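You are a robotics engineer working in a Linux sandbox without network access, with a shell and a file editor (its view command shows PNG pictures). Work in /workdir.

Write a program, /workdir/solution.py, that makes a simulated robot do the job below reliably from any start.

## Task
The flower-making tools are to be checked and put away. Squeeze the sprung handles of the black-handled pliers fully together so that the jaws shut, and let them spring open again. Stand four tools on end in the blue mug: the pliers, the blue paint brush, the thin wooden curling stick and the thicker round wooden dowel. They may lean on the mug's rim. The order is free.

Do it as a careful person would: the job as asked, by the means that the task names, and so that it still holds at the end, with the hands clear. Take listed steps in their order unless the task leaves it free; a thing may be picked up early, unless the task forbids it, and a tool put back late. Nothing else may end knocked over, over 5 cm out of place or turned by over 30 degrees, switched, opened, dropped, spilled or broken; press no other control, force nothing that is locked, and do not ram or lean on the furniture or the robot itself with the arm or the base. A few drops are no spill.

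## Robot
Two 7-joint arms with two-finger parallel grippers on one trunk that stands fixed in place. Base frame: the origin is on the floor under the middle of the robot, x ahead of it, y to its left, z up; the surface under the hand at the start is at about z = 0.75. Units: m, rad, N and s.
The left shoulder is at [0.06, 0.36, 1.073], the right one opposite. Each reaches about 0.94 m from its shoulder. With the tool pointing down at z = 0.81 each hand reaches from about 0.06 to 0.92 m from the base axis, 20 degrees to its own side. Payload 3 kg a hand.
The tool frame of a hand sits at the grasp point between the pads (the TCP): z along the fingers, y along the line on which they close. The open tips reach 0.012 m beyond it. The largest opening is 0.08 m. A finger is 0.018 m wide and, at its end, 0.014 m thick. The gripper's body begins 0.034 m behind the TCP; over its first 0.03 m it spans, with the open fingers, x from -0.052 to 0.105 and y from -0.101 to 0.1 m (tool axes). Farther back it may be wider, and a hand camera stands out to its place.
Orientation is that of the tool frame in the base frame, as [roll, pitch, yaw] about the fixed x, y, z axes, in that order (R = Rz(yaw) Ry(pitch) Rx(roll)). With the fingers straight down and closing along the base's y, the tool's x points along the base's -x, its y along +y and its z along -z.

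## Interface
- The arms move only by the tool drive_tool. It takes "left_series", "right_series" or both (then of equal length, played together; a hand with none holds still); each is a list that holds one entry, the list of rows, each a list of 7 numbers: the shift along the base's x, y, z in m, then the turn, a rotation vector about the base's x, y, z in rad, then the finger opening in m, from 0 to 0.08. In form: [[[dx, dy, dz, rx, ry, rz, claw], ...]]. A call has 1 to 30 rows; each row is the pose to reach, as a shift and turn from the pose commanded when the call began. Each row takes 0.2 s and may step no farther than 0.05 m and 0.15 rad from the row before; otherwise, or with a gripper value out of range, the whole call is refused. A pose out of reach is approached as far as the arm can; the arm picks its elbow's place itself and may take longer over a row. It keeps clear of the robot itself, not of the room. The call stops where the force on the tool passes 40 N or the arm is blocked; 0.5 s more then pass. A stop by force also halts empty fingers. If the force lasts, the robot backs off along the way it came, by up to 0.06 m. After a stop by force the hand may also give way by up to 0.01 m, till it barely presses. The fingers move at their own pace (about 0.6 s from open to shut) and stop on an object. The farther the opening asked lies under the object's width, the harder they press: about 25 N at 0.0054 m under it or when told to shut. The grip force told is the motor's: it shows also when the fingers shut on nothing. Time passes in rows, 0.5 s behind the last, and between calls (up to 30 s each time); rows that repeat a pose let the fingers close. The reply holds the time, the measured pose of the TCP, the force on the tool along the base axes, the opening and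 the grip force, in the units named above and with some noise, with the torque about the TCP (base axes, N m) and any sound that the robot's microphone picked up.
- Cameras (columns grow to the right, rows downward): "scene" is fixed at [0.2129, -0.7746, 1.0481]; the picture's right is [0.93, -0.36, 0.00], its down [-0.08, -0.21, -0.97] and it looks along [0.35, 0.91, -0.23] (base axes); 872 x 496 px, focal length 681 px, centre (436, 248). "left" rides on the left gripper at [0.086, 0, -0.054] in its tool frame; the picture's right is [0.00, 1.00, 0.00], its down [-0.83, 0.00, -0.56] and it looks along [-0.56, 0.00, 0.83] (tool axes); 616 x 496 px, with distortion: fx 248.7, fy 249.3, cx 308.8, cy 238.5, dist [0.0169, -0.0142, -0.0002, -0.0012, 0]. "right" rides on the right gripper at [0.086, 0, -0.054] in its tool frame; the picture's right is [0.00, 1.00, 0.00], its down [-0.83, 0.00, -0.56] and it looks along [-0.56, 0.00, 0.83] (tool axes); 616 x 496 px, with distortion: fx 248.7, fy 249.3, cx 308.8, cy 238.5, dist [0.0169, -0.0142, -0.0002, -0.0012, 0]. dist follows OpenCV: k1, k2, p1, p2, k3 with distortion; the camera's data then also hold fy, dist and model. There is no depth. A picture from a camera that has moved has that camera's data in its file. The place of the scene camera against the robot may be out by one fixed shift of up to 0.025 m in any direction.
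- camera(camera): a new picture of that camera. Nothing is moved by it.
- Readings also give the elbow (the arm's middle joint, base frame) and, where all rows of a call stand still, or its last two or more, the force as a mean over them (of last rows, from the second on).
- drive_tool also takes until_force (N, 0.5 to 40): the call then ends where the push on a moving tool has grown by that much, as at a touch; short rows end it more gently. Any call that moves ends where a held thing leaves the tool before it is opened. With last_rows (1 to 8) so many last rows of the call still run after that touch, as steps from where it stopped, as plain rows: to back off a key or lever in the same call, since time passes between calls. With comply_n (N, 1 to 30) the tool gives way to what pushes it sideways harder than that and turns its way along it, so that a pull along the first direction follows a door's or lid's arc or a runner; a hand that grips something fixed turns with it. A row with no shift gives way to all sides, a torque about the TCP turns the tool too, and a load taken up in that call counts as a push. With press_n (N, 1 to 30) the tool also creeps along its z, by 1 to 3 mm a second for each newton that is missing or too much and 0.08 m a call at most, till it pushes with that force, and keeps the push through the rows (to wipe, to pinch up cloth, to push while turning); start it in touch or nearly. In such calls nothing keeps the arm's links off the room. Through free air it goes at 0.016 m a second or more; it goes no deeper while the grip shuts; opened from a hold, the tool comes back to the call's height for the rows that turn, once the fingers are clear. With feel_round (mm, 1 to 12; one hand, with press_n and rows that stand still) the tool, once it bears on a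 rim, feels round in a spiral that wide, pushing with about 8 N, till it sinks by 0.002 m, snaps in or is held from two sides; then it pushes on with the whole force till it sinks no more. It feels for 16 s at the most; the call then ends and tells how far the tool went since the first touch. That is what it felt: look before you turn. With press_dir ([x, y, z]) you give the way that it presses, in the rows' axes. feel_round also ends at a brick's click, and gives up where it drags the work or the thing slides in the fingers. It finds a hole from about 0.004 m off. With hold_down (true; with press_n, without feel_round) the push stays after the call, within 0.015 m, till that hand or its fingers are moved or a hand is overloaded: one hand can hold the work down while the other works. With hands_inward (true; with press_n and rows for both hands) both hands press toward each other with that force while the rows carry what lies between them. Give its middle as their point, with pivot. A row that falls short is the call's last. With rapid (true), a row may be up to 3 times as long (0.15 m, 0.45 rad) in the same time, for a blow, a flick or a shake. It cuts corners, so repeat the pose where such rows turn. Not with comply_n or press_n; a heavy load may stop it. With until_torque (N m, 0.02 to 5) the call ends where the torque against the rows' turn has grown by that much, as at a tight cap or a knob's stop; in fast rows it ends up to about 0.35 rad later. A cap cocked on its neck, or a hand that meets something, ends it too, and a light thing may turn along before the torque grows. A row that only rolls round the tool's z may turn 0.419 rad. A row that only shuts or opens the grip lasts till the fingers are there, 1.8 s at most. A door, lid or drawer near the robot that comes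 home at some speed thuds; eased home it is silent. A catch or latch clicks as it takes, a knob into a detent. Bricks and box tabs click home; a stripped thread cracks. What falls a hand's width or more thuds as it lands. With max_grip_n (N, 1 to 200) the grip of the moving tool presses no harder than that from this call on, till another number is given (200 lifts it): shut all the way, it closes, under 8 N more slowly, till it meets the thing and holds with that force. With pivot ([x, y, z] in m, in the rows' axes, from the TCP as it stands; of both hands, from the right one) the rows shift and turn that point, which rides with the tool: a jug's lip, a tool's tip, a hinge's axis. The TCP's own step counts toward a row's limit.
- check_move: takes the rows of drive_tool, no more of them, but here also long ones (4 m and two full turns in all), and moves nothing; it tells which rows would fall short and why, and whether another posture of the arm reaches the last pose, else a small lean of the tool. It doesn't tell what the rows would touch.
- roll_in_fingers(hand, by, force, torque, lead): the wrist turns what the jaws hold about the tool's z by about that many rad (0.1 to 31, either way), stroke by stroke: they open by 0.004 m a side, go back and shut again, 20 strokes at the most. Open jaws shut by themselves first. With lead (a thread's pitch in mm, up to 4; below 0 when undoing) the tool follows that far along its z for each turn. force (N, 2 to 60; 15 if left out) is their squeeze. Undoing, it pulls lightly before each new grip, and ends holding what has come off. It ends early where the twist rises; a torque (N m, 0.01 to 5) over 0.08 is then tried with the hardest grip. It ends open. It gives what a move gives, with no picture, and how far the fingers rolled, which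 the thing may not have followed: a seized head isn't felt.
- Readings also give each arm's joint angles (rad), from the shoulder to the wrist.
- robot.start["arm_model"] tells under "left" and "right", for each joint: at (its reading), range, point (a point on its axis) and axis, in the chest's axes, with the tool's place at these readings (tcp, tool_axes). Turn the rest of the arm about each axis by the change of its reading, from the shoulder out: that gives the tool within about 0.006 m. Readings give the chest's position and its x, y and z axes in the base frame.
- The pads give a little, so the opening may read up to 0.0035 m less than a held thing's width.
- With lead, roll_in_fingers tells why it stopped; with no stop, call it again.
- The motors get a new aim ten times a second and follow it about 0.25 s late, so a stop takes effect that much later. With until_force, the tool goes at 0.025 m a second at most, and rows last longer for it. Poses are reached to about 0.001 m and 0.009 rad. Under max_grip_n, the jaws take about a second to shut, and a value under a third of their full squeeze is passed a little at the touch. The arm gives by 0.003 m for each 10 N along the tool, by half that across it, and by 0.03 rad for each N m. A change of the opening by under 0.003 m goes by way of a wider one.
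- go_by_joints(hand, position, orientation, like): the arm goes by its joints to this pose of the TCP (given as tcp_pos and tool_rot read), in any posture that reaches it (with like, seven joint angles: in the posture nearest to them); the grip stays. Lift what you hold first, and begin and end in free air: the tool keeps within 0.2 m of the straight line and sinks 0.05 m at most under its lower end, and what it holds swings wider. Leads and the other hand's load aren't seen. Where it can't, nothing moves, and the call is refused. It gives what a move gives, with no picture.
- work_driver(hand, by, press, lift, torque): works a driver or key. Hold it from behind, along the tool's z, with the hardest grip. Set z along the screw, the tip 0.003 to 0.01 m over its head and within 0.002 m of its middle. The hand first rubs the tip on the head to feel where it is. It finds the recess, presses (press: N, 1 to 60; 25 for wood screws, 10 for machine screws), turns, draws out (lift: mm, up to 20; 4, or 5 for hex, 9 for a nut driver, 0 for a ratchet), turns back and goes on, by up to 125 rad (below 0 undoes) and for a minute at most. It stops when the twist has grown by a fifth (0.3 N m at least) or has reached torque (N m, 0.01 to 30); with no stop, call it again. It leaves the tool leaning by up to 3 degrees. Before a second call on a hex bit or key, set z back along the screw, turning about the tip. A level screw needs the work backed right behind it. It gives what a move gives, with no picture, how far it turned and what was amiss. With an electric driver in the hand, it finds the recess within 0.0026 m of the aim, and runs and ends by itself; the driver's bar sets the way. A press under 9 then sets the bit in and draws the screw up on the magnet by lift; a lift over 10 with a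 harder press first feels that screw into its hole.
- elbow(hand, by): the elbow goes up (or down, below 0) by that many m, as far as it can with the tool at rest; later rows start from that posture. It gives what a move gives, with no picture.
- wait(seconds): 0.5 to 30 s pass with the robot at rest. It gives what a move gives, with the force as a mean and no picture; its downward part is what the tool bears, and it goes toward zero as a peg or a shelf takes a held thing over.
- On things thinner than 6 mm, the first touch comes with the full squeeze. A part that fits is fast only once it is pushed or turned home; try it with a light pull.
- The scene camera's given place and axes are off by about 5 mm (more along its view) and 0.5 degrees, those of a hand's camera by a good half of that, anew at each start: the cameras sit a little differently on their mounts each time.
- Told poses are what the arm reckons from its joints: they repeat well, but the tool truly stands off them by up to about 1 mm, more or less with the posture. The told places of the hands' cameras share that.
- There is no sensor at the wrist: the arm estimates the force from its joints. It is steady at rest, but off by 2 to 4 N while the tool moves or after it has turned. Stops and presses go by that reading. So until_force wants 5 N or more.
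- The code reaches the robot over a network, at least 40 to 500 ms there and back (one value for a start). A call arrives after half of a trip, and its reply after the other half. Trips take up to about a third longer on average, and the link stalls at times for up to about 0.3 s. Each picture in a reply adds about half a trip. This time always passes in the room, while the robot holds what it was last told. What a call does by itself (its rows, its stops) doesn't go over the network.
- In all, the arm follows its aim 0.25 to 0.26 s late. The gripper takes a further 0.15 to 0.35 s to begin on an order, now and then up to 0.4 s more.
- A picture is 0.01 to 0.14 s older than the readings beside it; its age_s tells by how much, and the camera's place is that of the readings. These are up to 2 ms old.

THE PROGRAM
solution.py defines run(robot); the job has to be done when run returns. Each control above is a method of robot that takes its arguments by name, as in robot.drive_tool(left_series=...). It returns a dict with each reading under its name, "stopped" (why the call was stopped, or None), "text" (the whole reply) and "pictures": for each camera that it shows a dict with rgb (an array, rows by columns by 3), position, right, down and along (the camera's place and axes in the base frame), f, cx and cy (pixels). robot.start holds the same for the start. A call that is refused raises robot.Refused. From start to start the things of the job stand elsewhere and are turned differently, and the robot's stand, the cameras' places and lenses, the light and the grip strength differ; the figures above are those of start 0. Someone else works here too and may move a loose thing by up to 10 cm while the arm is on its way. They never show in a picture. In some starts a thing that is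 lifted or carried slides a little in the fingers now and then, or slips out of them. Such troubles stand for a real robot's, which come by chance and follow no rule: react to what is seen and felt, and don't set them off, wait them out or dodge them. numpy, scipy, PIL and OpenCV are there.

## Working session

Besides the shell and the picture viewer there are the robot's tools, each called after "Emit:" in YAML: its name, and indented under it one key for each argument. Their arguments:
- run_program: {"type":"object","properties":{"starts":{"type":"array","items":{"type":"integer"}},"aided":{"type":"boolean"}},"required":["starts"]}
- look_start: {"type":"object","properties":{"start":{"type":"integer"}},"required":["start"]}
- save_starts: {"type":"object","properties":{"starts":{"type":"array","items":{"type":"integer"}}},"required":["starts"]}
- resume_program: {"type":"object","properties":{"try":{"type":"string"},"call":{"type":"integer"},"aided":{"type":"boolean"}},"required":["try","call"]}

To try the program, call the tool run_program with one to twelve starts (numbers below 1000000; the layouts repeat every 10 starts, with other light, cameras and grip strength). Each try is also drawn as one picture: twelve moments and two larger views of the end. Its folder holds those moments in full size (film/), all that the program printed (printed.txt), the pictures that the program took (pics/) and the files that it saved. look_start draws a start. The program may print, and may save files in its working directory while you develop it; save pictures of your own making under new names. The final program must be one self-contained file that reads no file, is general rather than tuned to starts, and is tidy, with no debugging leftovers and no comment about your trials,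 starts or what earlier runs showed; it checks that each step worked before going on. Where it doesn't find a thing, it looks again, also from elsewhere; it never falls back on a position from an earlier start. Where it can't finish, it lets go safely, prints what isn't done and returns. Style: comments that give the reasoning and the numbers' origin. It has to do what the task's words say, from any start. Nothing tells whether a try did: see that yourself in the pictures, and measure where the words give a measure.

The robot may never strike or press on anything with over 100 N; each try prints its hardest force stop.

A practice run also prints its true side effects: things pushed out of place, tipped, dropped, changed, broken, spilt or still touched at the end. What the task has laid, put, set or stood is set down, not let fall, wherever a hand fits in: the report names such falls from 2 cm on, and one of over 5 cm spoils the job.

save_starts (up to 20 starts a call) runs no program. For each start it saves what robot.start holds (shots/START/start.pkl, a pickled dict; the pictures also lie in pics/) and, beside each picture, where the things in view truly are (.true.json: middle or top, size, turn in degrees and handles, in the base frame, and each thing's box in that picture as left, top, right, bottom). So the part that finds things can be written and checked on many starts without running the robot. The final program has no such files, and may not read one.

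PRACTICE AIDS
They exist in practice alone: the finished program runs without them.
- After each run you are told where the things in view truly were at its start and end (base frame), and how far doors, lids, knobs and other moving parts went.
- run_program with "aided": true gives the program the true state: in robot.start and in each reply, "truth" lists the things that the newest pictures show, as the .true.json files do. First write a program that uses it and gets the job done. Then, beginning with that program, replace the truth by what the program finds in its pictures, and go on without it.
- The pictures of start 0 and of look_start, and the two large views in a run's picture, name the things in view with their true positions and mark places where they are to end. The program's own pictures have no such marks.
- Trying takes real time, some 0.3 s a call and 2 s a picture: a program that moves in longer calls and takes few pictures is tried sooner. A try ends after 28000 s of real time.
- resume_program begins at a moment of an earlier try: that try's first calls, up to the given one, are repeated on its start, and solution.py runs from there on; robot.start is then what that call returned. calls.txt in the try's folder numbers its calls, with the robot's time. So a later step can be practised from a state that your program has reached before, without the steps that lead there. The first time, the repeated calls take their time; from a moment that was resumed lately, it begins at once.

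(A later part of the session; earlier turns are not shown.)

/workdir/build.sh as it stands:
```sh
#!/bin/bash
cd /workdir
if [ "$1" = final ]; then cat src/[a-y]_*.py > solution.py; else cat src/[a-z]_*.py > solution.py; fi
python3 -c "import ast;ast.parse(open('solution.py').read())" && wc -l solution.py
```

```bash
cd /workdir && cat src/g_plan.py src/h_job.py src/z_debug.py
```

```text
# ------------------------------------------------------------------------------------- planning

HOVER = 0.07 * UP       # from here the camera sees a whole tool, and it sharply
LEAN = 10 * DEG         # so that a tool that is let go sinks to the rim away from the hand


@dataclass
class Grasp:
    arm: Arm
    grip: Grip
    backward: bool      # with the camera over the tool's head instead of its foot
    pitch: float
    roll: float
    stopover: np.ndarray = None         # where to lay the tool, if it can't go to the mug yet

    def poses(self, places):
        """The hand's poses with its fingertips on the table, for rows of a tool's places."""
        xy = places[:, :2] + self.grip.at * heading(places[:, 2])
        easiest = self.arm.easiest_yaw(xy)
        poses = np.zeros((len(places), 6))
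        poses[:, 3] = easiest + wrap(places[:, 2] + np.pi * (not self.backward) - easiest)
        poses[:, 4:] = self.pitch, self.roll
        poses[:, :2] = xy - rotation(poses).apply(PINCH)[:, :2]
        corner = np.array([0.009, self.grip.opening / 2 + 0.012, 0.012])       # of a fingertip
        poses[:, 2] = TABLE + np.abs(rotation(poses).as_matrix()[:, 2]) @ corner
        return poses

    def pose(self, place):
        return self.poses(place[None])[0]

    def cost(self, room, places):
        return self.arm.cost(room, self.poses(places), self.grip.opening)

    def hold(self, tool):
        angle = self.pitch + np.pi * self.backward
        return Hold(tool, self.grip, np.array([self.grip.at, angle, 0, 0]))

    def can_stand(self, tool):
        """The fingers must stay over the rim, and the camera, then under the hand, beside it."""
        return (not self.backward and not self.roll and self.pitch > 19 * DEG
                and tool.length / 2 - self.grip.at > RIM - MUG_FLOOR + 0.018)


def way_in(room, hold, spot, yaw):
    """Poses to look at the mug, over it, with the foot just over the rim, and on the floor."""
    forward = heading(yaw)
    over, entry, floor = (
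        hold.upright(room.mug[:2] + spot + ahead * forward, height, yaw, LEAN)
        for ahead, height in ((0.007, RIM + (0.1 if room.filled else 0.04)),
                              (0.007, RIM + 0.012), (-0.008, MUG_FLOOR)))
    # The camera sees the whole mug only from farther back; a step aside takes the tool out of the
    # way, and keeps it over the table.
    aside = max((heading(yaw + turn) for turn in (-np.pi / 2, np.pi / 2)), key=lambda way: way[0])
    look = np.r_[room.mug[:2] - 0.09 * forward + 0.08 * aside, RIM + 0.14, yaw, -10 * DEG, 0]
    return np.array([look, over, entry, floor])


def mug_yaws(room, arm, hold, spot):
    """The (cost, yaw) at which an arm can stand a held tool in the mug, the best first."""
    options = []
    for turn in np.arange(-100, 101, 20) * DEG:
        yaw = arm.bearing(room.mug) + turn
        poses = way_in(room, hold, spot, yaw)
        cost = arm.cost(room, poses, hold.grip.opening, mug=False).max() + 0.2 * abs(turn)
        cost += ramp(room.from_mug(placed(poses[-1], CAMERA)), 0.04, 0.02)     # mind the handle
        options.append((cost + ramp(poses[0, 0] - room.front, 0.06, -0.02), yaw))
    return sorted(option for option in options if np.isfinite(option[0]))


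def stopovers(room, tool, others):
    """Places between the shoulders where the table is bare around a tool."""
    places = lattice(room.front + np.arange(0.1, 0.27, 0.04), np.arange(-0.4, 0.41, 0.04),
                     np.arange(12) * 30 * DEG)
    outline = on_table(places, lattice(np.linspace(-1, 1, 15) * (tool.length / 2 + 0.02),
                                       np.linspace(-1, 1, 7) * (tool.width / 2 + 0.03)))
    free = room.table.grid.read(room.table.bare, outline).mean(1) > 0.97
    free &= room.from_things(at_height(outline, TABLE)).min(1) > 0.01
    free &= room.from_mug(at_height(outline, TABLE)).min(1) > 0.02
    for other, place in others:
        free &= away_from(other, place, outline).min(1) > other.width / 2 + 0.01
    return places[free]


def choose_grasp(room, arms, tool, place, others, spot):
    """The best way to take a lying tool, and its place with the heading toward the foot."""
    yaws = {}

    def to_mug(grasp):
        key = grasp.arm, grasp.grip, grasp.pitch
        if key not in yaws:
            yaws[key] = mug_yaws(room, grasp.arm, grasp.hold(tool), spot) + [(np.inf, 0)]
        return yaws[key]

    # Rods can stand on either end. The more the hand is pitched at the grip, the less it has to
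    # be at the mug; past 40 degrees its back meets the table.
    ends = [place, place + [0, 0, np.pi]] if tool is ROD else [place]
    best_pitch = (30 if tool is PLIERS else 40) * DEG
    takes = []
    for end, *choice in itertools.product(ends, arms, tool.grips, (False, True),
                                          np.arange(0, 41, 10) * DEG, np.r_[0, -6, 6] * DEG):
        grasp = Grasp(*choice)
        cost = grasp.cost(room, end[None])[0] + 4 * abs(grasp.roll)
        tips = placed(grasp.pose(end), np.outer([-1, 1], [0, grasp.grip.opening / 2 + 0.007, 0]))
        cost += sum(3 * (away_from(other, at, tips[:, :2]).min() < other.width / 2 + 0.012)
                    for other, at in others)
        if np.isfinite(cost):
            takes.append((cost, grasp, end))

    plans = [(cost + extra + abs(grasp.pitch - best_pitch) + 0.3 * (grasp.grip != tool.grips[0]),
              grasp, end, way_in(room, grasp.hold(tool), spot, yaw))
             for cost, grasp, end in takes if grasp.can_stand(tool)
             for extra, yaw in to_mug(grasp)[:3]]

    # To carry a tool level, a grip near its middle with the fingers straight down is the firmest.
    places = stopovers(room, tool, others)
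    level = sorted(((cost + 10 * abs(grasp.grip.at) + 0.5 * grasp.pitch, grasp, end)
                    for cost, grasp, end in takes), key=lambda take: take[0])
    if len(places):
        onward = np.min([grasp.cost(room, places) + to_mug(grasp)[0][0] for grasp in
                         (Grasp(arm, tool.grips[0], False, best_pitch, 0) for arm in arms)], 0)
        for cost, grasp, end in level[:12]:
            travel = np.abs(grasp.poses(places) - grasp.pose(end)) @ [0.5, 0.5, 0, 0.1, 0, 0]
            costs = cost + grasp.cost(room, places) + onward + travel + 1.5      # for a grip more
            stopover = places[costs.argmin()]
            plans.append((costs.min(), replace(grasp, stopover=stopover), end,
                          grasp.pose(stopover) + np.array([HOVER, 0 * HOVER])))

    for cost, grasp, end, then in sorted(plans, key=lambda plan: plan[0]):
        arm, pose = grasp.arm, grasp.pose(end)
        if np.isfinite(cost) and arm.can_go([
                *arm.route(room, arm.pose, pose + HOVER), pose,
                *arm.route(room, pose, then[0], grasp.hold(tool)), *then[1:]]):
            return grasp, end
    raise Trouble("no hand can take it where it lies")


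# -------------------------------------------------------------------------------------- the job

class Job:
    def __init__(self, robot):
        self.robot = robot
        self.arms = [Arm(robot, side) for side in ("left", "right")]
        self.room = None
        self.lying = []             # (tool, place) of those on the table
        self.stowed = []            # those in the mug
        self.squeezed = False
        self.spots = [np.zeros(2)]  # where the next tool may go, from the mug's axis

    def missing(self):
        known = self.stowed + [tool for tool, _ in self.lying]
        return [tool for tool in dict.fromkeys(TOOLS) if known.count(tool) < TOOLS.count(tool)]

    def rest(self, but=None):
        for arm in self.arms:
            if arm is not but:
                arm.go_to_rest()

    def sweep(self, arm, x):
        """A row of views over this arm's half of the table, 0.1 apart for the stereo."""
        self.rest(but=arm)
        arm.opening = 0.08
        shots = []
        for y in sorted(arm.sign * np.linspace(0.05, 0.65, 7), key=abs,
                        reverse=bool(abs(arm.pose[1]) > 0.35)):
            arm.go(np.array([x, y, 1.08, 0, 8 * DEG, 0]))
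            shots.append((arm.picture(), arm.pose, arm.gap))
        arm.mount_error = find_mount_error([shot[0] for shot in shots])
        return sorted((View(*shot, arm.mount_error) for shot in shots), key=lambda v: v.origin[1])

    def survey(self):
        """Find the mug, the obstacles and the lying tools; sweep from elsewhere if any is amiss."""
        rows, mug = [], None
        for x in (0.55, 0.7, 0.44):
            rows += [self.sweep(arm, x) for arm in self.arms]
            views = sum(rows, [])
            table = TableTop(views, Grid(MAP_LOW, MAP_HIGH, CELL))
            self.lying = [(tool, place) for tool in dict.fromkeys(TOOLS)
                          for place, _ in find_lying(table, tool, TOOLS.count(tool))]
            mug = find_mug(views, MAP_LOW, MAP_HIGH)
            if mug is not None and not self.missing():
                break
        self.rest()
        if mug is None:
            raise Trouble("no upright blue mug is to be seen")
        for tool, _ in self.lying:
            if (self.stowed + [t for t, _ in self.lying]).count(tool) > TOOLS.count(tool):
                self.stowed.remove(tool)
        self.room = Room(rows, table, mug)
        self.room.filled = bool(self.stowed)

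    def find_again(self, arm, tool, place, within):
        """A tool's place as this hand sees it now, or None."""
        grid = Grid(place[:2] - within - 0.11, place[:2] + within + 0.11, 0.001)
        finds = [find for find, _ in find_lying(TableTop([arm.look()], grid), tool,
                                                TOOLS.count(tool))
                 if np.linalg.norm(find[:2] - place[:2]) < within
                 and all(np.linalg.norm(find[:2] - at[:2]) > 0.02 for other, at in self.lying
                         if other is tool)]
        if not finds:
            return None
        found = min(finds, key=lambda find: np.linalg.norm(find[:2] - place[:2]))
        ends = 2 if tool is ROD else 1
        return np.r_[found[:2], place[2] + wrap(ends * (found[2] - place[2])) / ends]

    def hover_over(self, tool, place):
        """Bring a hand over a tool, anew if it has been moved; gives the grasp and its place."""
        for _ in range(4):
            grasp, place = choose_grasp(self.room, self.arms, tool, place, self.lying, self.spots[0])
            arm = grasp.arm
            self.rest(but=arm)
            arm.opening = 0.08                            # wide open, the fingers hide no tool
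            arm.travel(self.room, grasp.pose(place) + HOVER)
            found = self.find_again(arm, tool, place, 0.13)
            if found is not None and np.all(np.abs(found - place) < [0.015, 0.015, 8 * DEG]):
                return grasp, found
            arm.go(arm.pose + 0.13 * UP)                  # from here it sees 0.1 all around
            place = self.find_again(arm, tool, place, 0.15)
            if place is None:
                break
        raise Trouble("it is no longer where it was seen")

    def touch_table(self, arm, pose):
        """Go down till the fingertips feel the table, and ease off."""
        tight = arm.clearance(self.room, pose[None], arm.gap)[0] < 0.02
        arm.go(pose + (HOVER if tight else 0.025 * UP), step=0.02)
        if not arm.go(pose + 0.004 * UP, step=0.004, feel=True):
            arm.go(pose - 0.012 * UP, step=0.001, feel=True)
        if arm.pose[2] > pose[2] + 0.004:
            raise Trouble("the hand met something above the table")
        arm.go(arm.pose + 0.001 * UP)

    def squeeze(self, arm, place):
        """Shut the lying pliers and let them open; gives their place afterwards."""
        arm.fingers(0)
        gap = arm.gap
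        arm.fingers(0.08)
        if not 0.038 < gap < 0.047:             # the handles span 0.045 when the jaws meet
            raise Trouble(f"the fingers closed to {gap:.3f} m on the handles")
        arm.go(arm.pose + HOVER)
        place = self.find_again(arm, PLIERS, place, 0.05)         # its marks are the open handles
        if place is None:
            raise Trouble("the handles are not seen to have sprung open")
        self.squeezed = True
        return place

    def take(self, tool, place):
        grasp, place = self.hover_over(tool, place)
        arm = grasp.arm
        arm.opening = grasp.grip.opening
        if tool is PLIERS and grasp.grip == tool.grips[0] and not self.squeezed:
            self.touch_table(arm, grasp.pose(place))
            place = self.squeeze(arm, place)
        self.touch_table(arm, grasp.pose(place))
        arm.fingers(0)
        if not grasp.grip.gaps[0] < arm.gap < grasp.grip.gaps[1]:
            raise Trouble(f"the fingers closed to {arm.gap:.3f} m")
        arm.hold, arm.taken_at = grasp.hold(tool), grasp.pose(place)
        return grasp

    def lay_down(self, arm, pose):
        arm.travel(self.room, pose + HOVER)
        self.touch_table(arm, pose)
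        opening, arm.hold = arm.hold.grip.opening, None
        arm.fingers(opening)
        arm.go(arm.pose + HOVER)

    def see_mug(self, view):
        """Take the mug's place from a view; tells if it stood where it was thought to."""
        before = self.room.mug
        mug = find_mug([view], before[:2] - 0.14, before[:2] + 0.14)
        if mug is None:
            raise Trouble("the mug is no longer where it was seen")
        self.room.mug = np.r_[mug[:2], before[2]]
        return np.linalg.norm(mug[:2] - before[:2]) < 0.02

    def stand_in_mug(self, arm):
        room, hold = self.room, arm.hold
        for _ in range(4):
            for _, yaw in mug_yaws(room, arm, hold, self.spots[0]):
                look, *rest = way_in(room, hold, self.spots[0], yaw)
                if arm.can_go([*arm.route(room, arm.pose, look, hold), *rest]):
                    break
            else:
                raise Trouble("the hand can't bring it upright over the mug")
            arm.travel(room, look)
            view = arm.look()
            hold.measure(view)
            if not self.see_mug(view):
                continue
            _, over, entry, floor = way_in(room, hold, self.spots[0], yaw)
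            if not arm.can_go([over, entry, floor]):
                continue
            arm.travel(room, over)
            arm.go(entry, step=0.02)
            hold.measure(arm.look())
            _, over, entry, floor = way_in(room, hold, self.spots[0], yaw)
            arm.go(entry, step=0.01)
            arm.go(0.68 * entry + 0.32 * floor, step=0.003, feel=True)
            arm.look()
            if not arm.go(floor + 0.01 * UP, step=0.003, feel=True):
                arm.go(floor - 0.005 * UP, step=0.0015, feel=True)
            if arm.pose[2] < floor[2] + 0.015:
                arm.hold = None
                arm.fingers(hold.grip.opening)
                back = np.r_[placed(arm.pose, [0, 0, -0.045]), arm.pose[3:]]
                arm.go(back, back + 0.09 * UP, step=0.02)
                return
            arm.go(entry, over)
            self.spots.append(self.spots.pop(0))
        raise Trouble("it did not get down to the mug's floor")

    def look_into_mug(self, last_used):
        """A view from straight over the mug, by preference with the hand that is there."""
        room, options = self.room, []
        for arm, turn in itertools.product(self.arms, np.arange(-90, 91, 30) * DEG):
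            pose = np.array([0, 0, 0, arm.bearing(room.mug) + turn, 12 * DEG, 0])
            pose[:3] = np.r_[room.mug[:2], RIM + 0.22] - placed(pose, [0.086, 0, -0.054])
            cost = arm.cost(room, pose[None], 0.08, mug=False)[0] + 0.1 * abs(pose[3] - arm.pose[3])
            options.append((cost + 0.7 * (arm is not last_used), arm, pose))
        _, arm, pose = min(options, key=lambda option: option[0])
        self.rest(but=arm)
        arm.opening = 0.08
        arm.travel(room, pose)
        view = arm.look()
        room.mug[:2], _ = fit_mug([view], room.mug[:2], 0.02)
        self.spots = free_spots(view, room.mug)
        return view

    def put_away(self, tool, place):
        for _ in range(3):
            grasp = self.take(tool, place)
            if grasp.stopover is None:
                self.stand_in_mug(grasp.arm)
                self.room.filled = True
                self.stowed.append(tool)
                self.look_into_mug(grasp.arm)
                return self.rest()
            place = grasp.stopover
            self.lay_down(grasp.arm, grasp.pose(place))
            self.rest()
        raise Trouble("no stopover brought it within reach of the mug")

    def let_go(self):
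        """Put back what a hand still holds, and bring both hands to rest."""
        for arm in self.arms:
            if arm.hold:
                with contextlib.suppress(Trouble):
                    self.lay_down(arm, arm.taken_at)
            if arm.opening == 0:
                arm.hold = None
                arm.fingers(min(0.08, 1.5 * arm.gap + 0.02))
        self.rest()

    def do(self):
        for _ in range(4):
            try:
                self.survey()
                if not self.lying:
                    return
                while self.lying:
                    tool, place = self.lying.pop(0)
                    print(f"Putting away the {tool.name}.")
                    self.put_away(tool, place)
            except (Trouble, self.robot.Refused) as trouble:
                print(f"Trouble: {trouble}.")
                self.let_go()


def run(robot):
    job = Job(robot)
    job.do()
    undone = [] if job.squeezed else ["the pliers have not been squeezed"]
    undone += [f"a {tool.name} is not in the mug" for tool in dict.fromkeys(TOOLS)
               if job.stowed.count(tool) < TOOLS.count(tool)]
    print("Not done: " + "; ".join(undone) if undone else "All four tools stand in the mug.")


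# ---- development logging
import pickle, sys, traceback, builtins
_run = run
_LOG, _TXT = [], []
def _note(*a): _TXT.append(" ".join(str(x) for x in a))
def print(*a): builtins.print(*a); _note("##", *a)
class _Proxy:
    def __init__(s, robot): s._r = robot; s.start = robot.start; s.Refused = robot.Refused; s.n = 0
    def __getattr__(s, name):
        f = getattr(s._r, name)
        def call(**k):
            fr = sys._getframe(1); chain = []; arm = fr.f_locals.get("self")
            while fr and fr.f_code.co_name != "do": chain.append(fr.f_code.co_name); fr = fr.f_back
            tag = "<".join(chain[:4]); s.n += 1
            try: r = f(**k)
            except s.Refused as e: _note(s.n, tag, "REFUSED", e); raise
            h = arm.side
            if name == "camera":
                p = dict(r["pictures"][h]); p["png"] = cv2.imencode(".png", p.pop("rgb"))[1]
                _LOG.append(dict(n=s.n, tag=tag, hand=h, picture=p, pose=arm.pose.copy(), gap=arm.gap, err=arm.mount_error.copy(), truth=r.get("truth"),
                                 hold=arm.hold and (arm.hold.tool.name, arm.hold.grip.at, arm.hold.fit.copy())))
                _note(s.n, tag, h)
            elif name == "check_move": _note(s.n, tag, h, r["text"][:260])
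            else:
                e = Rotation.from_euler("xyz", r[h + "_tool_rot"]) * Rotation.from_euler("y", -np.pi)
                _note(s.n, tag, h, f"t={r['time_s']}", r[h + "_tcp_pos"], np.round(e.as_euler("ZXY", degrees=True)[[0, 2, 1]]), "F", r[h + "_force"], "gap", r[h + "_finger_gap"], r[h + "_grip_force"],
                      "q", np.round(r[h + "_joint angles"], 1), r["stopped"] or "", r.get("heard") or "")
            return r
        return call
def _wrap(owner, name, fmt):
    f = owner[name] if isinstance(owner, dict) else getattr(owner, name)
    def g(*a, **k):
        r = f(*a, **k); _note("   >", name, fmt(r, *a)); return r
    owner.__setitem__(name, g) if isinstance(owner, dict) else setattr(owner, name, g)
_wrap(globals(), "choose_grasp", lambda r, *a: (r[0].arm.side, r[0].grip.at, r[0].backward, round(r[0].pitch / DEG), round(r[0].roll / DEG), r[0].stopover, r[1]))
for _n in ("find_lying", "find_mug", "free_spots", "find_mount_error"): _wrap(globals(), _n, lambda r, *a: r)
_wrap(Hold, "measure", lambda r, h, *a: (r, h.fit / [1, DEG, DEG]))
def run(robot):
    np.set_printoptions(suppress=True, precision=4, linewidth=200)
    try: _run(_Proxy(robot))
    except Exception: print(traceback.format_exc())
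    finally:
        pickle.dump(_LOG, open("log.pkl", "wb")); open("trace.txt", "w").write("\n".join(_TXT) + "\n")
```

```bash
cd /workdir && cat off.py mont.py; ls runs
```

```text
import pickle,sys,glob,time,os
exec(''.join(open(f).read() for f in sorted(glob.glob('/workdir/src/[a-y]_*.py'))))
np.set_printoptions(suppress=True,precision=3,linewidth=200)
def pose_of(r,h):
    R=Rotation.from_euler('xyz',r[h+'_tool_rot'])*Rotation.from_euler('y',-np.pi); y,ro,pi=R.as_euler('ZXY')
    return np.r_[r[h+'_tcp_pos'],y,pi,ro]
def load_old(run,s):
    L=pickle.load(open(f'/workdir/runs/{run}/log.pkl','rb')); L0=pickle.load(open(f'/workdir/runs/004_start{s}/log.pkl','rb'))
    err={h:find_mount_error([r['pictures'][h] for t,hh,r in L0 if t=='sweep' and hh==h]) for h in('left','right')}
    V=[]
    for t,h,r in L:
        if t=='move': m=r
        elif h!='scene':
            v=View(r['pictures'][h],pose_of(m,h),m[h+'_finger_gap'],err[h]); v.tag=t; v.hand=h; v.truth={x['name']:x for x in r['truth']}; V.append(v)
    return V
def g8(z): return np.repeat(np.clip(z*255,0,255).astype(np.uint8)[...,None],3,2)
def show(im): cv2.imwrite('/tmp/m.png',np.ascontiguousarray(im[...,::-1]))
def true_place(T,n):
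    t=T[n]
    if 'pliers' in n:
        a=(t["yaw"]+1.2)*DEG; return np.r_[np.array(T["pliers handle"]["pivot"][:2])-0.0185*heading(a),a]
    return np.r_[t['centre'][:2],(t['yaw']+180)*DEG]
def place_err(p,q,sym=False):
    d=p[:2]-q[:2]; a=wrap(p[2]-q[2])
    if sym: a=wrap(2*a)/2
    return np.round([d@heading(q[2])*1e3,d@heading(q[2]+np.pi/2)*1e3,a/DEG],1)
def load(run,tag=None):
    V=[]
    for e in pickle.load(open(f'/workdir/runs/{run}/log.pkl','rb')):
        if tag and not any(t in e['tag'] for t in tag.split('|')): continue
        p=dict(e['picture']); p['rgb']=cv2.imdecode(p.pop('png'),1)
        v=View(p,e['pose'],e['gap'],e['err']); v.tag=e['tag']; v.n=e['n']; v.hand=e['hand']; v.held=e['hold']; v.run=run
        v.truth={x['name']:x for x in e['truth'] or []}; V.append(v)
    return V
def tile(ims,cols,k=1):
    ims=[cv2.resize(i,None,fx=k,fy=k,interpolation=cv2.INTER_AREA if k<1 else cv2.INTER_LINEAR) for i in ims]
    ims+=[0*ims[0]]*(-len(ims)%cols)
    show(np.vstack([np.hstack(ims[i:i+cols]) for i in range(0,len(ims),cols)]))
def dots(im,px,col=(255,0,0),r=2):
    for p in np.reshape(px,(-1,2)):
        if np.isfinite(p).all() and np.abs(p).max()<5000: cv2.circle(im,(int(p[0]*16),int(p[1]*16)),int(r*16),col,-1,cv2.LINE_AA,4)
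def label(im,t,k=0.7): cv2.putText(im,str(t),(3,int(26*k)),0,k,(255,0,0),2 if k>0.6 else 1); return im
def true_fit(v,name=None):
    """(tool, at, angle, skew, distance of axis from PINCH) of whatever tool is in the fingers"""
    Ri=rotation(v.pose).inv(); out=[]
    for n,tool in(('blue paint brush',BRUSH),('wooden curling stick',ROD),('long wooden dowel',ROD)):
        if n not in v.truth: continue
        t=v.truth[n]; c=Ri.apply(t['centre']-v.pose[:3])-PINCH
        for sg in(1,-1):
            ti=sg*t['tilt']*DEG; d=Ri.apply(np.r_[heading(t['yaw']*DEG)*np.cos(ti),np.sin(ti)])
            if d@c<0: d=-d
            out.append((np.linalg.norm(c-d*(d@c)),tool,np.array([-(d@c),np.arctan2(d[2],d[0]),d[1]]),n))
    if 'pliers handle' in v.truth and v.gap>0.03:
        c=Ri.apply(v.truth['pliers handle']['pivot']-v.pose[:3])-PINCH; r=np.linalg.norm(c)
        if r<0.095: out.append((0,PLIERS,np.array([0.0205-r,np.arctan2(c[2],c[0]),c[1]/r]),'pliers'))
    o=min(out,key=lambda o:o[0]) if out else None
    return o if o and o[0]<0.012 else None
import sys,glob,cv2,numpy as np
fs=sys.argv[3:]; cols=int(sys.argv[1]); k=float(sys.argv[2])
ims=[]
for f in fs:
    im=cv2.imread(f); im=cv2.resize(im,None,fx=k,fy=k,interpolation=cv2.INTER_AREA); cv2.putText(im,f.split('/')[-1][:-4],(3,14),0,0.5,(0,0,255),1); ims.append(im)
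h=max(i.shape[0] for i in ims); w=max(i.shape[1] for i in ims)
M=np.zeros((h*((len(ims)+cols-1)//cols),w*cols,3),np.uint8)
for i,im in enumerate(ims): M[i//cols*h:i//cols*h+im.shape[0],i%cols*w:i%cols*w+im.shape[1]]=im
cv2.imwrite('/tmp/m.png',M)
002_start0
003_start0
004_start0
004_start1
004_start2
004_start3
004_start4
004_start5
004_start6
004_start7
004_start8
004_start9
005_start0
006_start0
006_start1
006_start2
006_start3
```

```bash
cd /workdir && sed -i 's|h.fit / \[1, DEG, DEG\]|h.fit / [1, DEG, DEG, 1]|' src/z_debug.py && ./build.sh
```

```text
1192 solution.py
```

Emit:
run_program:
  starts: [0,1,2,3]
  aided: true

```text
start 0: the program ran to its end; ended at 510 s after 374 calls; force stops 0; side effects: none; picture: runs/007_start0/film.png
truly, at the start (base frame, m): pliers handle middle [0.611, 0.247, 0.754], turned to -0.0 degrees (shut 0.0, open 14.0); black-handled pliers middle [0.59, 0.263, 0.755], turned 76.0 degrees; spare mug top [0.634, -0.104, 0.757], turned -100.0 degrees; blue paint brush middle [0.458, 0.16, 0.754], turned -109.0 degrees; wooden curling stick middle [0.477, 0.458, 0.754], turned 111.0 degrees; long wooden dowel middle [0.587, -0.306, 0.755], turned -1.0 degrees; blue mug middle [0.631, -0.122, 0.797], turned -100.0 degrees; glue nozzle cap middle [0.825, -0.267, 0.862], turned -105.0 degrees; number 3 glue bottle middle [0.825, -0.267, 0.796], turned -105.0 degrees; black wax crayon middle [0.749, -0.076, 0.757], turned 13.0 degrees; pale pink crepe paper scrap middle [0.795, -0.155, 0.751], its own corners [[0.823, -0.148, 0.75], [0.788, -0.131, 0.75], [0.762, -0.164, 0.75], [0.807, -0.179, 0.75]], 100% lying open; lilac crepe paper swatch middle [0.804, -0.2, 0.75], its own corners [[0.837, -0.181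, 0.75], [0.776, -0.181, 0.75], [0.773, -0.214, 0.75], [0.829, -0.223, 0.75]], 100% lying open; purple pastel pan middle [0.83, -0.088, 0.756], turned 180.0 degrees; pale pink crepe paper scrap middle [0.781, 0.004, 0.752], its own corners [[0.801, 0.027, 0.752], [0.779, 0.048, 0.754], [0.755, -0.026, 0.75], [0.793, -0.033, 0.751]], 100% lying open; cream pastel stick middle [0.914, -0.225, 0.778], turned 178.0 degrees; bright blue pastel stick middle [0.917, -0.192, 0.778], turned 179.0 degrees
truly, at the end (base frame, m): pliers handle middle [0.861, -0.114, 0.755], turned to -0.0 degrees (shut 0.0, open 14.0); black-handled pliers middle [0.882, -0.131, 0.755], turned 28.0 degrees; spare mug top [0.634, -0.104, 0.757], turned -100.0 degrees; blue paint brush middle [0.649, -0.121, 0.824], turned -44.0 degrees; wooden curling stick middle [0.656, -0.108, 0.829], turned 131.0 degrees; long wooden dowel middle [0.65, -0.094, 0.83], turned 26.0 degrees; crimper crank middle [0.559, -0.765, 0.893], turned to 0.0 degrees (shut 0.0, open 360.0); blue bottle vase middle [0.73, -0.5, 0.823], turned 180.0 degrees; kraft card strip middle [0.69, -0.73, 0.75], turned -174.0 degrees; cream colour test card middle [0.75, 0.62, 0.75], turned -176.0 degrees
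truly, parts that move: pliers handle turns from 0 (shut) to 14 (open) degrees: -0 at the start, -0 to 14 on the way, -0 at the end; crimper crank turns from 0 (shut) to 360 (open) degrees: 0 at the start, 0 to 0 on the way, 0 at the end; crimper rear roller turns from 0 (shut) to 360 (open) degrees: 0 at the start, 0 to 0 on the way, 0 at the end; die press lever turns from 0 (shut) to 52 (open) degrees: -0 at the start, -0 to -0 on the way, -0 at the end
Putting away the pliers.
Trouble: it slipped out of the fingers.
Putting away the paint brush.
Putting away the wooden stick or dowel.
Putting away the wooden stick or dowel.
Putting away the pliers.
Trouble: no hand can take it where it lies.
Putting away the pliers.
Trouble: no hand can take it where it lies.
Not done: a pliers is not in the mug

start 1: the program ran to its end; ended at 357 s after 209 calls; force stops 0; side effects: none; picture: runs/007_start1/film.png
truly, at the start (base frame, m): pliers handle middle [0.639, -0.131, 0.754], turned to -0.0 degrees (shut 0.0, open 14.0); black-handled pliers middle [0.619, -0.114, 0.755], turned 73.0 degrees; spare mug top [0.442, -0.127, 0.757], turned -36.0 degrees; blue paint brush middle [0.581, 0.213, 0.754], turned -17.0 degrees; wooden curling stick middle [0.441, 0.347, 0.754], turned 69.0 degrees; long wooden dowel middle [0.598, -0.527, 0.755], turned 27.0 degrees; masking tape middle [0.75, 0.18, 0.762], turned 180.0 degrees; blue mug middle [0.457, -0.138, 0.797], turned -36.0 degrees; plywood table sign middle [0.863, 0.068, 0.835], turned 83.0 degrees; glue nozzle cap middle [0.825, -0.267, 0.862], turned -105.0 degrees; pale pink crepe paper scrap middle [0.815, 0.088, 0.753], its own corners [[0.838, 0.096, 0.75], [0.807, 0.121, 0.753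], [0.793, 0.079, 0.762], [0.822, 0.056, 0.75]], 100% lying open; glue nozzle cap middle [0.93, 0.222, 0.862], turned 172.0 degrees; black crepe paper piece middle [0.845, 0.156, 0.751], its own corners [[0.872, 0.168, 0.755], [0.832, 0.179, 0.751], [0.819, 0.147, 0.755], [0.856, 0.132, 0.751]], 100% lying open; pale pink crepe paper scrap middle [0.781, 0.004, 0.752], its own corners [[0.801, 0.027, 0.752], [0.779, 0.048, 0.754], [0.755, -0.026, 0.75], [0.793, -0.033, 0.751]], 100% lying open; number 3 glue bottle middle [0.825, -0.267, 0.796], turned -105.0 degrees; grey backing card middle [0.74, 0.35, 0.75], turned 174.0 degrees
truly, at the end (base frame, m): pliers handle middle [0.46, -0.136, 0.829], turned to -0.0 degrees (shut 0.0, open 14.0); black-handled pliers middle [0.437, -0.141, 0.817], turned 97.0 degrees; spare mug top [0.442, -0.127, 0.757], turned -36.0 degrees; blue paint brush middle [0.448, -0.129, 0.821], turned -55.0 degrees; wooden curling stick middle [0.441, -0.137, 0.834], turned -66.0 degrees; long wooden dowel middle [0.444, -0.104, 0.832], turned 124.0 degrees; crimper crank middle [0.559, -0.765, 0.893], turned to 0.0 degrees (shut 0.0, open 360.0); blue bottle vase middle [0.73, -0.5, 0.823], turned 180.0 degrees; kraft card strip middle [0.69, -0.73, 0.75], turned -174.0 degrees; cream colour test card middle [0.75, 0.62, 0.75], turned -176.0 degrees
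truly, parts that move: pliers handle turns from 0 (shut) to 14 (open) degrees: -0 at the start, -0 to 14 on the way, -0 at the end; crimper crank turns from 0 (shut) to 360 (open) degrees: 0 at the start, 0 to 0 on the way, 0 at the end; crimper rear roller turns from 0 (shut) to 360 (open) degrees: 0 at the start, 0 to 0 on the way, 0 at the end
Putting away the pliers.
Putting away the paint brush.
Putting away the wooden stick or dowel.
Putting away the wooden stick or dowel.
All four tools stand in the mug.

start 2: the program ran to its end; ended at 422 s after 233 calls; force stops 0; side effects: none; picture: runs/007_start2/film.png
truly, at the start (base frame, m): pliers handle middle [0.517, 0.126, 0.754], turned to -0.0 degrees (shut 0.0, open 14.0); black-handled pliers middle [0.491, 0.129, 0.755], turned 106.0 degrees; spare mug top [0.688, -0.205, 0.757], turned -90.0 degrees; blue paint brush middle [0.521, 0.349, 0.754], turned -174.0 degrees; wooden curling stick middle [0.608, 0.14, 0.754], turned -51.0 degrees; long wooden dowel middle [0.52, -0.435, 0.755], turned 149.0 degrees; blue mug middle [0.688, -0.223, 0.797], turned -90.0 degrees; glue nozzle cap middle [0.825, -0.267, 0.862], turned -105.0 degrees; number 3 glue bottle middle [0.825, -0.267, 0.796], turned -105.0 degrees; blue bottle vase middle [0.73, -0.5, 0.823], turned 180.0 degrees; lilac crepe paper swatch middle [0.804, -0.2, 0.75], its own corners [[0.837, -0.181, 0.75], [0.776, -0.181, 0.75], [0.773, -0.214, 0.75], [0.829, -0.223, 0.75]], 100% lying open; pale pink crepe paper scrap middle [0.795, -0.155, 0.751], its own corners [[0.823, -0.148, 0.75], [0.788, -0.131, 0.75], [0.762, -0.164, 0.75], [0.807, -0.179, 0.75]], 100% lying open; black wax crayon middle [0.749,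 -0.076, 0.757], turned 13.0 degrees; white pastel stick middle [0.913, -0.308, 0.778], turned 179.0 degrees; masking tape middle [0.75, 0.18, 0.762], turned 180.0 degrees; dark violet pastel stick middle [0.916, -0.291, 0.778], turned -180.0 degrees
truly, at the end (base frame, m): pliers handle middle [0.709, -0.204, 0.829], turned to -0.0 degrees (shut 0.0, open 14.0); black-handled pliers middle [0.69, -0.219, 0.817], turned 125.0 degrees; spare mug top [0.688, -0.205, 0.757], turned -90.0 degrees; blue paint brush middle [0.693, -0.206, 0.821], turned -35.0 degrees; wooden curling stick middle [0.709, -0.192, 0.832], turned 178.0 degrees; long wooden dowel middle [0.691, -0.213, 0.837], turned -1.0 degrees; crimper crank middle [0.559, -0.765, 0.893], turned to 0.0 degrees (shut 0.0, open 360.0); blue bottle vase middle [0.73, -0.5, 0.823], turned 180.0 degrees; kraft card strip middle [0.69, -0.73, 0.75], turned -174.0 degrees; cream colour test card middle [0.75, 0.62, 0.75], turned -176.0 degrees
truly, parts that move: pliers handle turns from 0 (shut) to 14 (open) degrees: -0 at the start, -0 to 14 on the way, -0 at the end; crimper crank turns from 0 (shut) to 360 (open) degrees: 0 at the start, 0 to 0 on the way, 0 at the end; crimper rear roller turns from 0 (shut) to 360 (open) degrees: 0 at the start, 0 to 0 on the way, 0 at the end
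Putting away the pliers.
Putting away the paint brush.
Putting away the wooden stick or dowel.
Trouble: the right hand fell short of its aim.
Putting away the wooden stick or dowel.
Putting away the wooden stick or dowel.
All four tools stand in the mug.

start 3: the program ran to its end; ended at 603 s after 387 calls; force stops 0; side effects: blue brush was dropped, not set down; picture: runs/007_start3/film.png
truly, at the start (base frame, m): pliers handle middle [0.412, -0.09, 0.754], turned to -0.0 degrees (shut 0.0, open 14.0); black-handled pliers middle [0.388, -0.079, 0.755], turned 88.0 degrees; spare mug top [0.63, -0.344, 0.757], turned -47.0 degrees; blue paint brush middle [0.419, 0.132, 0.754], turned 51.0 degrees; wooden curling stick middle [0.467, 0.305, 0.754], turned -7.0 degrees; long wooden dowel middle [0.494, -0.417, 0.755], turned 43.0 degrees; blue mug middle [0.642, -0.357, 0.797], turned -47.0 degrees; masking tape middle [0.7, 0.13, 0.762], turned 180.0 degrees; pale pink crepe paper scrap middle [0.731, -0.046, 0.752], its own corners [[0.751, -0.023, 0.752], [0.729, -0.002, 0.754], [0.705, -0.076, 0.75], [0.743, -0.083, 0.751]], 100% lying open; glue nozzle cap middle [0.775, -0.317, 0.862], turned -105.0 degrees; pale pink crepe paper scrap middle [0.765, 0.038, 0.753], its own corners [[0.788, 0.046, 0.75], [0.757, 0.071, 0.753], [0.743, 0.029, 0.762], [0.772, 0.006, 0.75]], 100% lying open; black wax crayon middle [0.699, -0.126, 0.757], turned 13.0 degrees; plywood table sign middle [0.813, 0.018, 0.835], turned 83.0 degrees; grey backing card middle [0.69, 0.3, 0.75], turned 174.0 degrees; number 3 glue bottle middle [0.775, -0.317, 0.796], turned -105.0 degrees; black crepe paper piece middle [0.795, 0.106, 0.751], its own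 corners [[0.822, 0.118, 0.755], [0.782, 0.129, 0.751], [0.769, 0.098, 0.755], [0.806, 0.082, 0.751]], 100% lying open
truly, at the end (base frame, m): pliers handle middle [0.651, -0.345, 0.829], turned to -0.0 degrees (shut 0.0, open 14.0); black-handled pliers middle [0.631, -0.358, 0.817], turned 116.0 degrees; spare mug top [0.63, -0.344, 0.757], turned -47.0 degrees; blue paint brush middle [0.643, -0.336, 0.82], turned 9.0 degrees; wooden curling stick middle [0.644, -0.328, 0.828], turned -168.0 degrees; long wooden dowel middle [0.642, -0.34, 0.833], turned -163.0 degrees; crimper crank middle [0.509, -0.815, 0.893], turned to 0.0 degrees (shut 0.0, open 360.0); crimper rear roller middle [0.523, -0.845, 0.885], turned to 0.0 degrees (shut 0.0, open 360.0); blue bottle vase middle [0.68, -0.55, 0.823], turned 180.0 degrees; rubber stamp middle [0.68, 0.73, 0.787], turned 180.0 degrees; cream colour test card middle [0.7, 0.57, 0.75], turned -176.0 degrees; kraft card strip middle [0.64, -0.78, 0.75], turned -174.0 degrees; blue mug middle [0.642, -0.357, 0.797], turned -47.0 degrees; white card flower centre middle [0.74, 0.66, 0.75], turned 180.0 degrees
truly, parts that move: pliers handle turns from 0 (shut) to 14 (open) degrees: -0 at the start, -0 to 14 on the way, -0 at the end; crimper crank turns from 0 (shut) to 360 (open) degrees: 0 at the start, 0 to 0 on the way, 0 at the end; crimper rear roller turns from 0 (shut) to 360 (open) degrees: 0 at the start, 0 to 0 on the way, 0 at the end; die press lever turns from 0 (shut) to 52 (open) degrees: -0 at the start, -0 to -0 on the way, -0 at the end
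Putting away the pliers.
Putting away the paint brush.
Trouble: the right hand fell short of its aim.
Putting away the paint brush.
Trouble: the right hand fell short of its aim.
Putting away the wooden stick or dowel.
Putting away the wooden stick or dowel.
Not done: a paint brush is not in the mug
```

View /workdir/runs/007_start1/film.png

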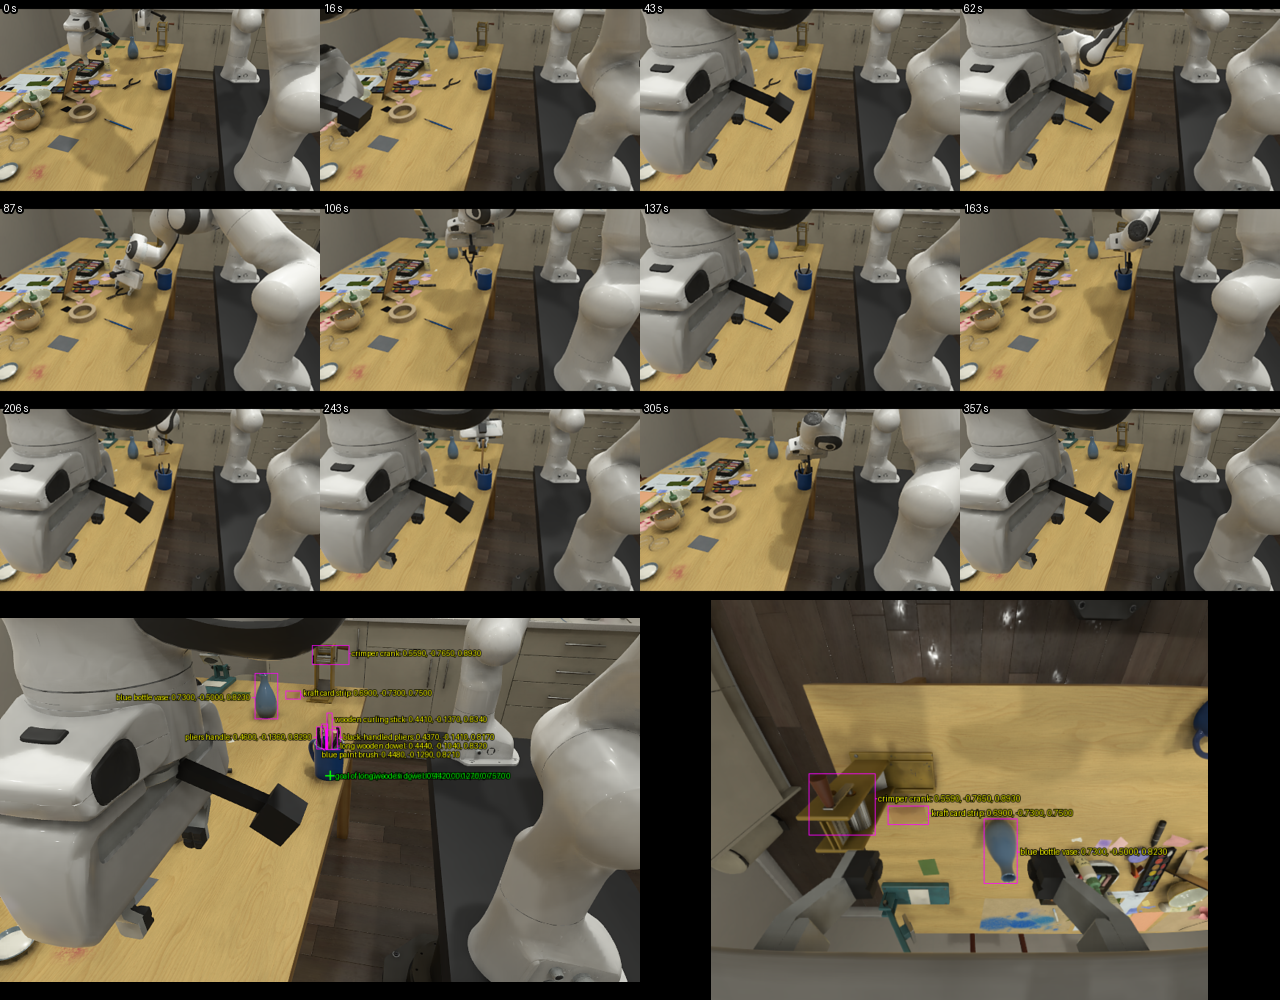

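```bash
cd /workdir; grep -v sweep runs/007_start0/trace.txt | cut -c1-250 | head -60
```

```text
   > find_mount_error [0.004  0.0001 0.0043]
   > find_mount_error [-0.0017 -0.0008  0.0013]
   > find_lying [(array([0.6015, 0.2666, 1.357 ]), 0.8130284547805786)]
   > find_lying [(array([0.4581, 0.1627, 1.2348]), 0.741312563419342)]
   > find_lying [(array([ 0.5844, -0.3055, -0.0175]), 0.8839192986488342), (array([0.4771, 0.46  , 5.0833]), 0.8748399615287781)]
   > find_mug [ 0.634  -0.1034  4.5379]
32 go_to_rest<rest<survey right t=34.3 [0.45, -0.5988, 1.0795] [0. 0. 0.] F [-0.7, 0.5, -1.8] gap 0.08 0.0 q [ 0.1 -0.3 -0.6  2.3 -0.2  1.1 -0.4]  
## Putting away the pliers.
33 can_go<choose_grasp<g<hover_over left every row is in reach
   > choose_grasp ('left', -0.044, False, 30, 0, None, array([0.6015, 0.2666, 1.357 ]))
34 go<travel<hover_over<take left t=43.5 [0.5922, 0.2233, 0.8355] [-102.   30.   -0.] F [3.5, 3.1, 0.5] gap 0.08 0.0 q [ 0.3  0.4  0.   2.1 -0.8  0.8 -0.8]  
35 picture<look<find_again<hover_over left
   > find_lying [(array([0.6026, 0.2647, 1.3526]), 0.862177848815918)]
36 go<touch_table<take<put_away left t=45.0 [0.5939, 0.2236, 0.7902] [-103.   30.    0.] F [3.7, 1.6, 0.4] gap 0.08 0.1 q [ 0.3  0.6  0.   2.1 -0.8  0.8 -0.8]  
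37 go<touch_table<take<put_away left t=46.8 [0.593, 0.2218, 0.7687] [-103.   30.    0.] F [-1.0, 0.7, -0.4] gap 0.08 0.0 q [ 0.3  0.6  0.   2.1 -0.8  0.7 -0.7]  
38 go<touch_table<take<put_away left t=48.7 [0.5936, 0.2214, 0.765] [-102.   30.   -0.] F [0.4, 0.3, 0.4] gap 0.08 0.0 q [ 0.3  0.6  0.   2.1 -0.8  0.7 -0.7] stopped in row 7 (left hand): the force on the tool changed by as much as was asked; the com
39 go<touch_table<take<put_away left t=49.5 [0.5929, 0.223, 0.7659] [-102.   30.   -0.] F [0.5, -0.5, 0.3] gap 0.08 0.1 q [ 0.3  0.6  0.   2.1 -0.8  0.7 -0.7]  
40 fingers<squeeze<take<put_away left t=51.2 [0.5933, 0.2222, 0.7662] [-102.   30.    0.] F [0.6, -0.3, 0.8] gap 0.0445 25.2 q [ 0.3  0.6  0.   2.1 -0.8  0.7 -0.7]  thud
41 fingers<squeeze<take<put_away left t=52.4 [0.5933, 0.2222, 0.7662] [-102.   30.    0.] F [0.7, -0.2, 0.8] gap 0.0796 0.0 q [ 0.3  0.6  0.   2.1 -0.8  0.7 -0.7]  
42 go<squeeze<take<put_away left t=53.6 [0.5927, 0.2227, 0.8357] [-102.   30.    0.] F [0.5, 0.8, -0.5] gap 0.0796 0.1 q [ 0.3  0.5  0.   2.1 -0.8  0.8 -0.8]  
43 picture<look<find_again<squeeze left
   > find_lying [(array([0.6036, 0.2662, 1.3614]), 0.863440752029419)]
44 go<touch_table<take<put_away left t=55.2 [0.5948, 0.2234, 0.7898] [-102.   30.    0.] F [0.4, 0.1, 0.3] gap 0.0796 0.1 q [ 0.3  0.6  0.   2.1 -0.8  0.8 -0.8]  
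45 go<touch_table<take<put_away left t=57.0 [0.5947, 0.2238, 0.7695] [-102.   30.   -0.] F [0.1, -0.4, -0.1] gap 0.0796 0.0 q [ 0.3  0.6  0.   2.1 -0.8  0.7 -0.7]  
46 go<touch_table<take<put_away left t=59.2 [0.5951, 0.2239, 0.7649] [-102.   30.   -0.] F [-0.7, 0.1, 0.0] gap 0.0796 0.2 q [ 0.3  0.6  0.   2.1 -0.8  0.7 -0.7] stopped in row 8 (left hand): the force on the tool changed by as much as was asked; the
47 go<touch_table<take<put_away left t=60.0 [0.5952, 0.2238, 0.7661] [-102.   30.   -0.] F [-1.3, -0.4, 0.4] gap 0.0796 0.0 q [ 0.3  0.6  0.   2.1 -0.8  0.7 -0.7]  
48 fingers<take<put_away left t=61.7 [0.5952, 0.2238, 0.7661] [-102.   30.   -0.] F [-1.7, -0.6, 0.5] gap 0.0447 25.0 q [ 0.3  0.6  0.   2.1 -0.8  0.7 -0.7]  thud
49 can_go<stand_in_mug<put_away left every row is in reach
50 go<travel<stand_in_mug<put_away left t=65.4 [0.6136, 0.015, 0.9851] [-39. -10.  -0.] F [-2.3, -2.6, 0.5] gap 0.0447 24.7 q [ 0.4  0.3  0.2  1.9 -0.1  0.7 -0.1]  
51 picture<look<stand_in_mug<put_away left
   > measure (182.6133270263672, array([-0.0432, 30.    , -2.9794,  0.0019]))
   > find_mug [ 0.635  -0.1038  1.7453]
52 can_go<stand_in_mug<put_away left every row is in reach
53 go<travel<stand_in_mug<put_away left t=69.2 [0.6493, -0.1107, 1.0036] [-39. -50.   0.] F [-3.3, -2.5, 0.0] gap 0.0 19.7 q [ 0.7  0.5 -0.   1.9 -0.2 -0.2  0.2] stopped in row 9 (left hand): the held thing left the tool; the commanded pose is now th
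## Trouble: it slipped out of the fingers.
54 fingers<let_go left t=70.3 [0.6489, -0.1107, 1.0046] [-39. -50.   0.] F [-2.7, -3.1, 0.8] gap 0.02 0.1 q [ 0.7  0.5 -0.   1.9 -0.2 -0.2  0.2]  
55 go<go_to_rest<rest<let_go left t=71.5 [0.6494, -0.1107, 1.0798] [-39. -50.   0.] F [-3.8, -2.7, 0.4] gap 0.02 0.1 q [ 0.6  0.4  0.1  1.9 -0.2 -0.   0.2]  
56 go_to_rest<rest<let_go left t=73.9 [0.4492, 0.6, 1.0799] [-0.  0.  0.] F [-5.0, -3.6, 0.7] gap 0.02 0.1 q [-0.2 -0.3 -0.3  2.3 -0.1  1.1 -0.5]  
   > find_mount_error [0.004  0.0002 0.0043]
   > find_mount_error [-0.0016 -0.0008  0.0014]
   > find_lying []
   > find_lying [(array([0.4585, 0.1629, 1.2305]), 0.7376406192779541)]
   > find_lying [(array([0.4771, 0.4596, 1.9373]), 0.8899003863334656), (array([ 0.5874, -0.3055, -0.0131]), 0.8877161741256714)]
   > find_mug [ 0.634  -0.1034  4.5379]
   > find_mount_error [0.004  0.     0.0043]
   > find_mount_error [-0.0017 -0.0009  0.0012]
   > find_lying []
   > find_lying [(array([0.4585, 0.1629, 1.2305]), 0.7376406192779541)]
   > find_lying [(array([ 0.5866, -0.3051,  3.1285]), 0.8939594626426697), (array([0.4771, 0.46  , 1.9417]), 0.8886016607284546)]
   > find_mug [ 0.6344 -0.103   4.5379]
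   > find_mount_error [0.004  0.0001 0.0042]
   > find_mount_error [-0.0016 -0.0008  0.0016]
   > find_lying []
   > find_lying [(array([0.4581, 0.1624, 1.2348]), 0.7240035533905029)]
   > find_lying [(array([0.4771, 0.4596, 8.2249]), 0.8878474831581116), (array([ 0.5862, -0.3051, -0.0175]), 0.8853743076324463)]
   > find_mug [ 0.6344 -0.103   4.5379]
146 go_to_rest<rest<survey right t=180.4 [0.4503, -0.5995, 1.0801] [ 0.  0. -0.] F [-0.8, 1.2, -0.7] gap 0.08 0.1 q [ 0.1 -0.3 -0.6  2.3 -0.2  1.1 -0.4]  
## Putting away the paint brush.
147 can_go<choose_grasp<g<hover_over left every row is in reach
   > choose_grasp ('left', -0.038, False, 40, 0, None, array([0.4581, 0.1624, 1.2348]))
```

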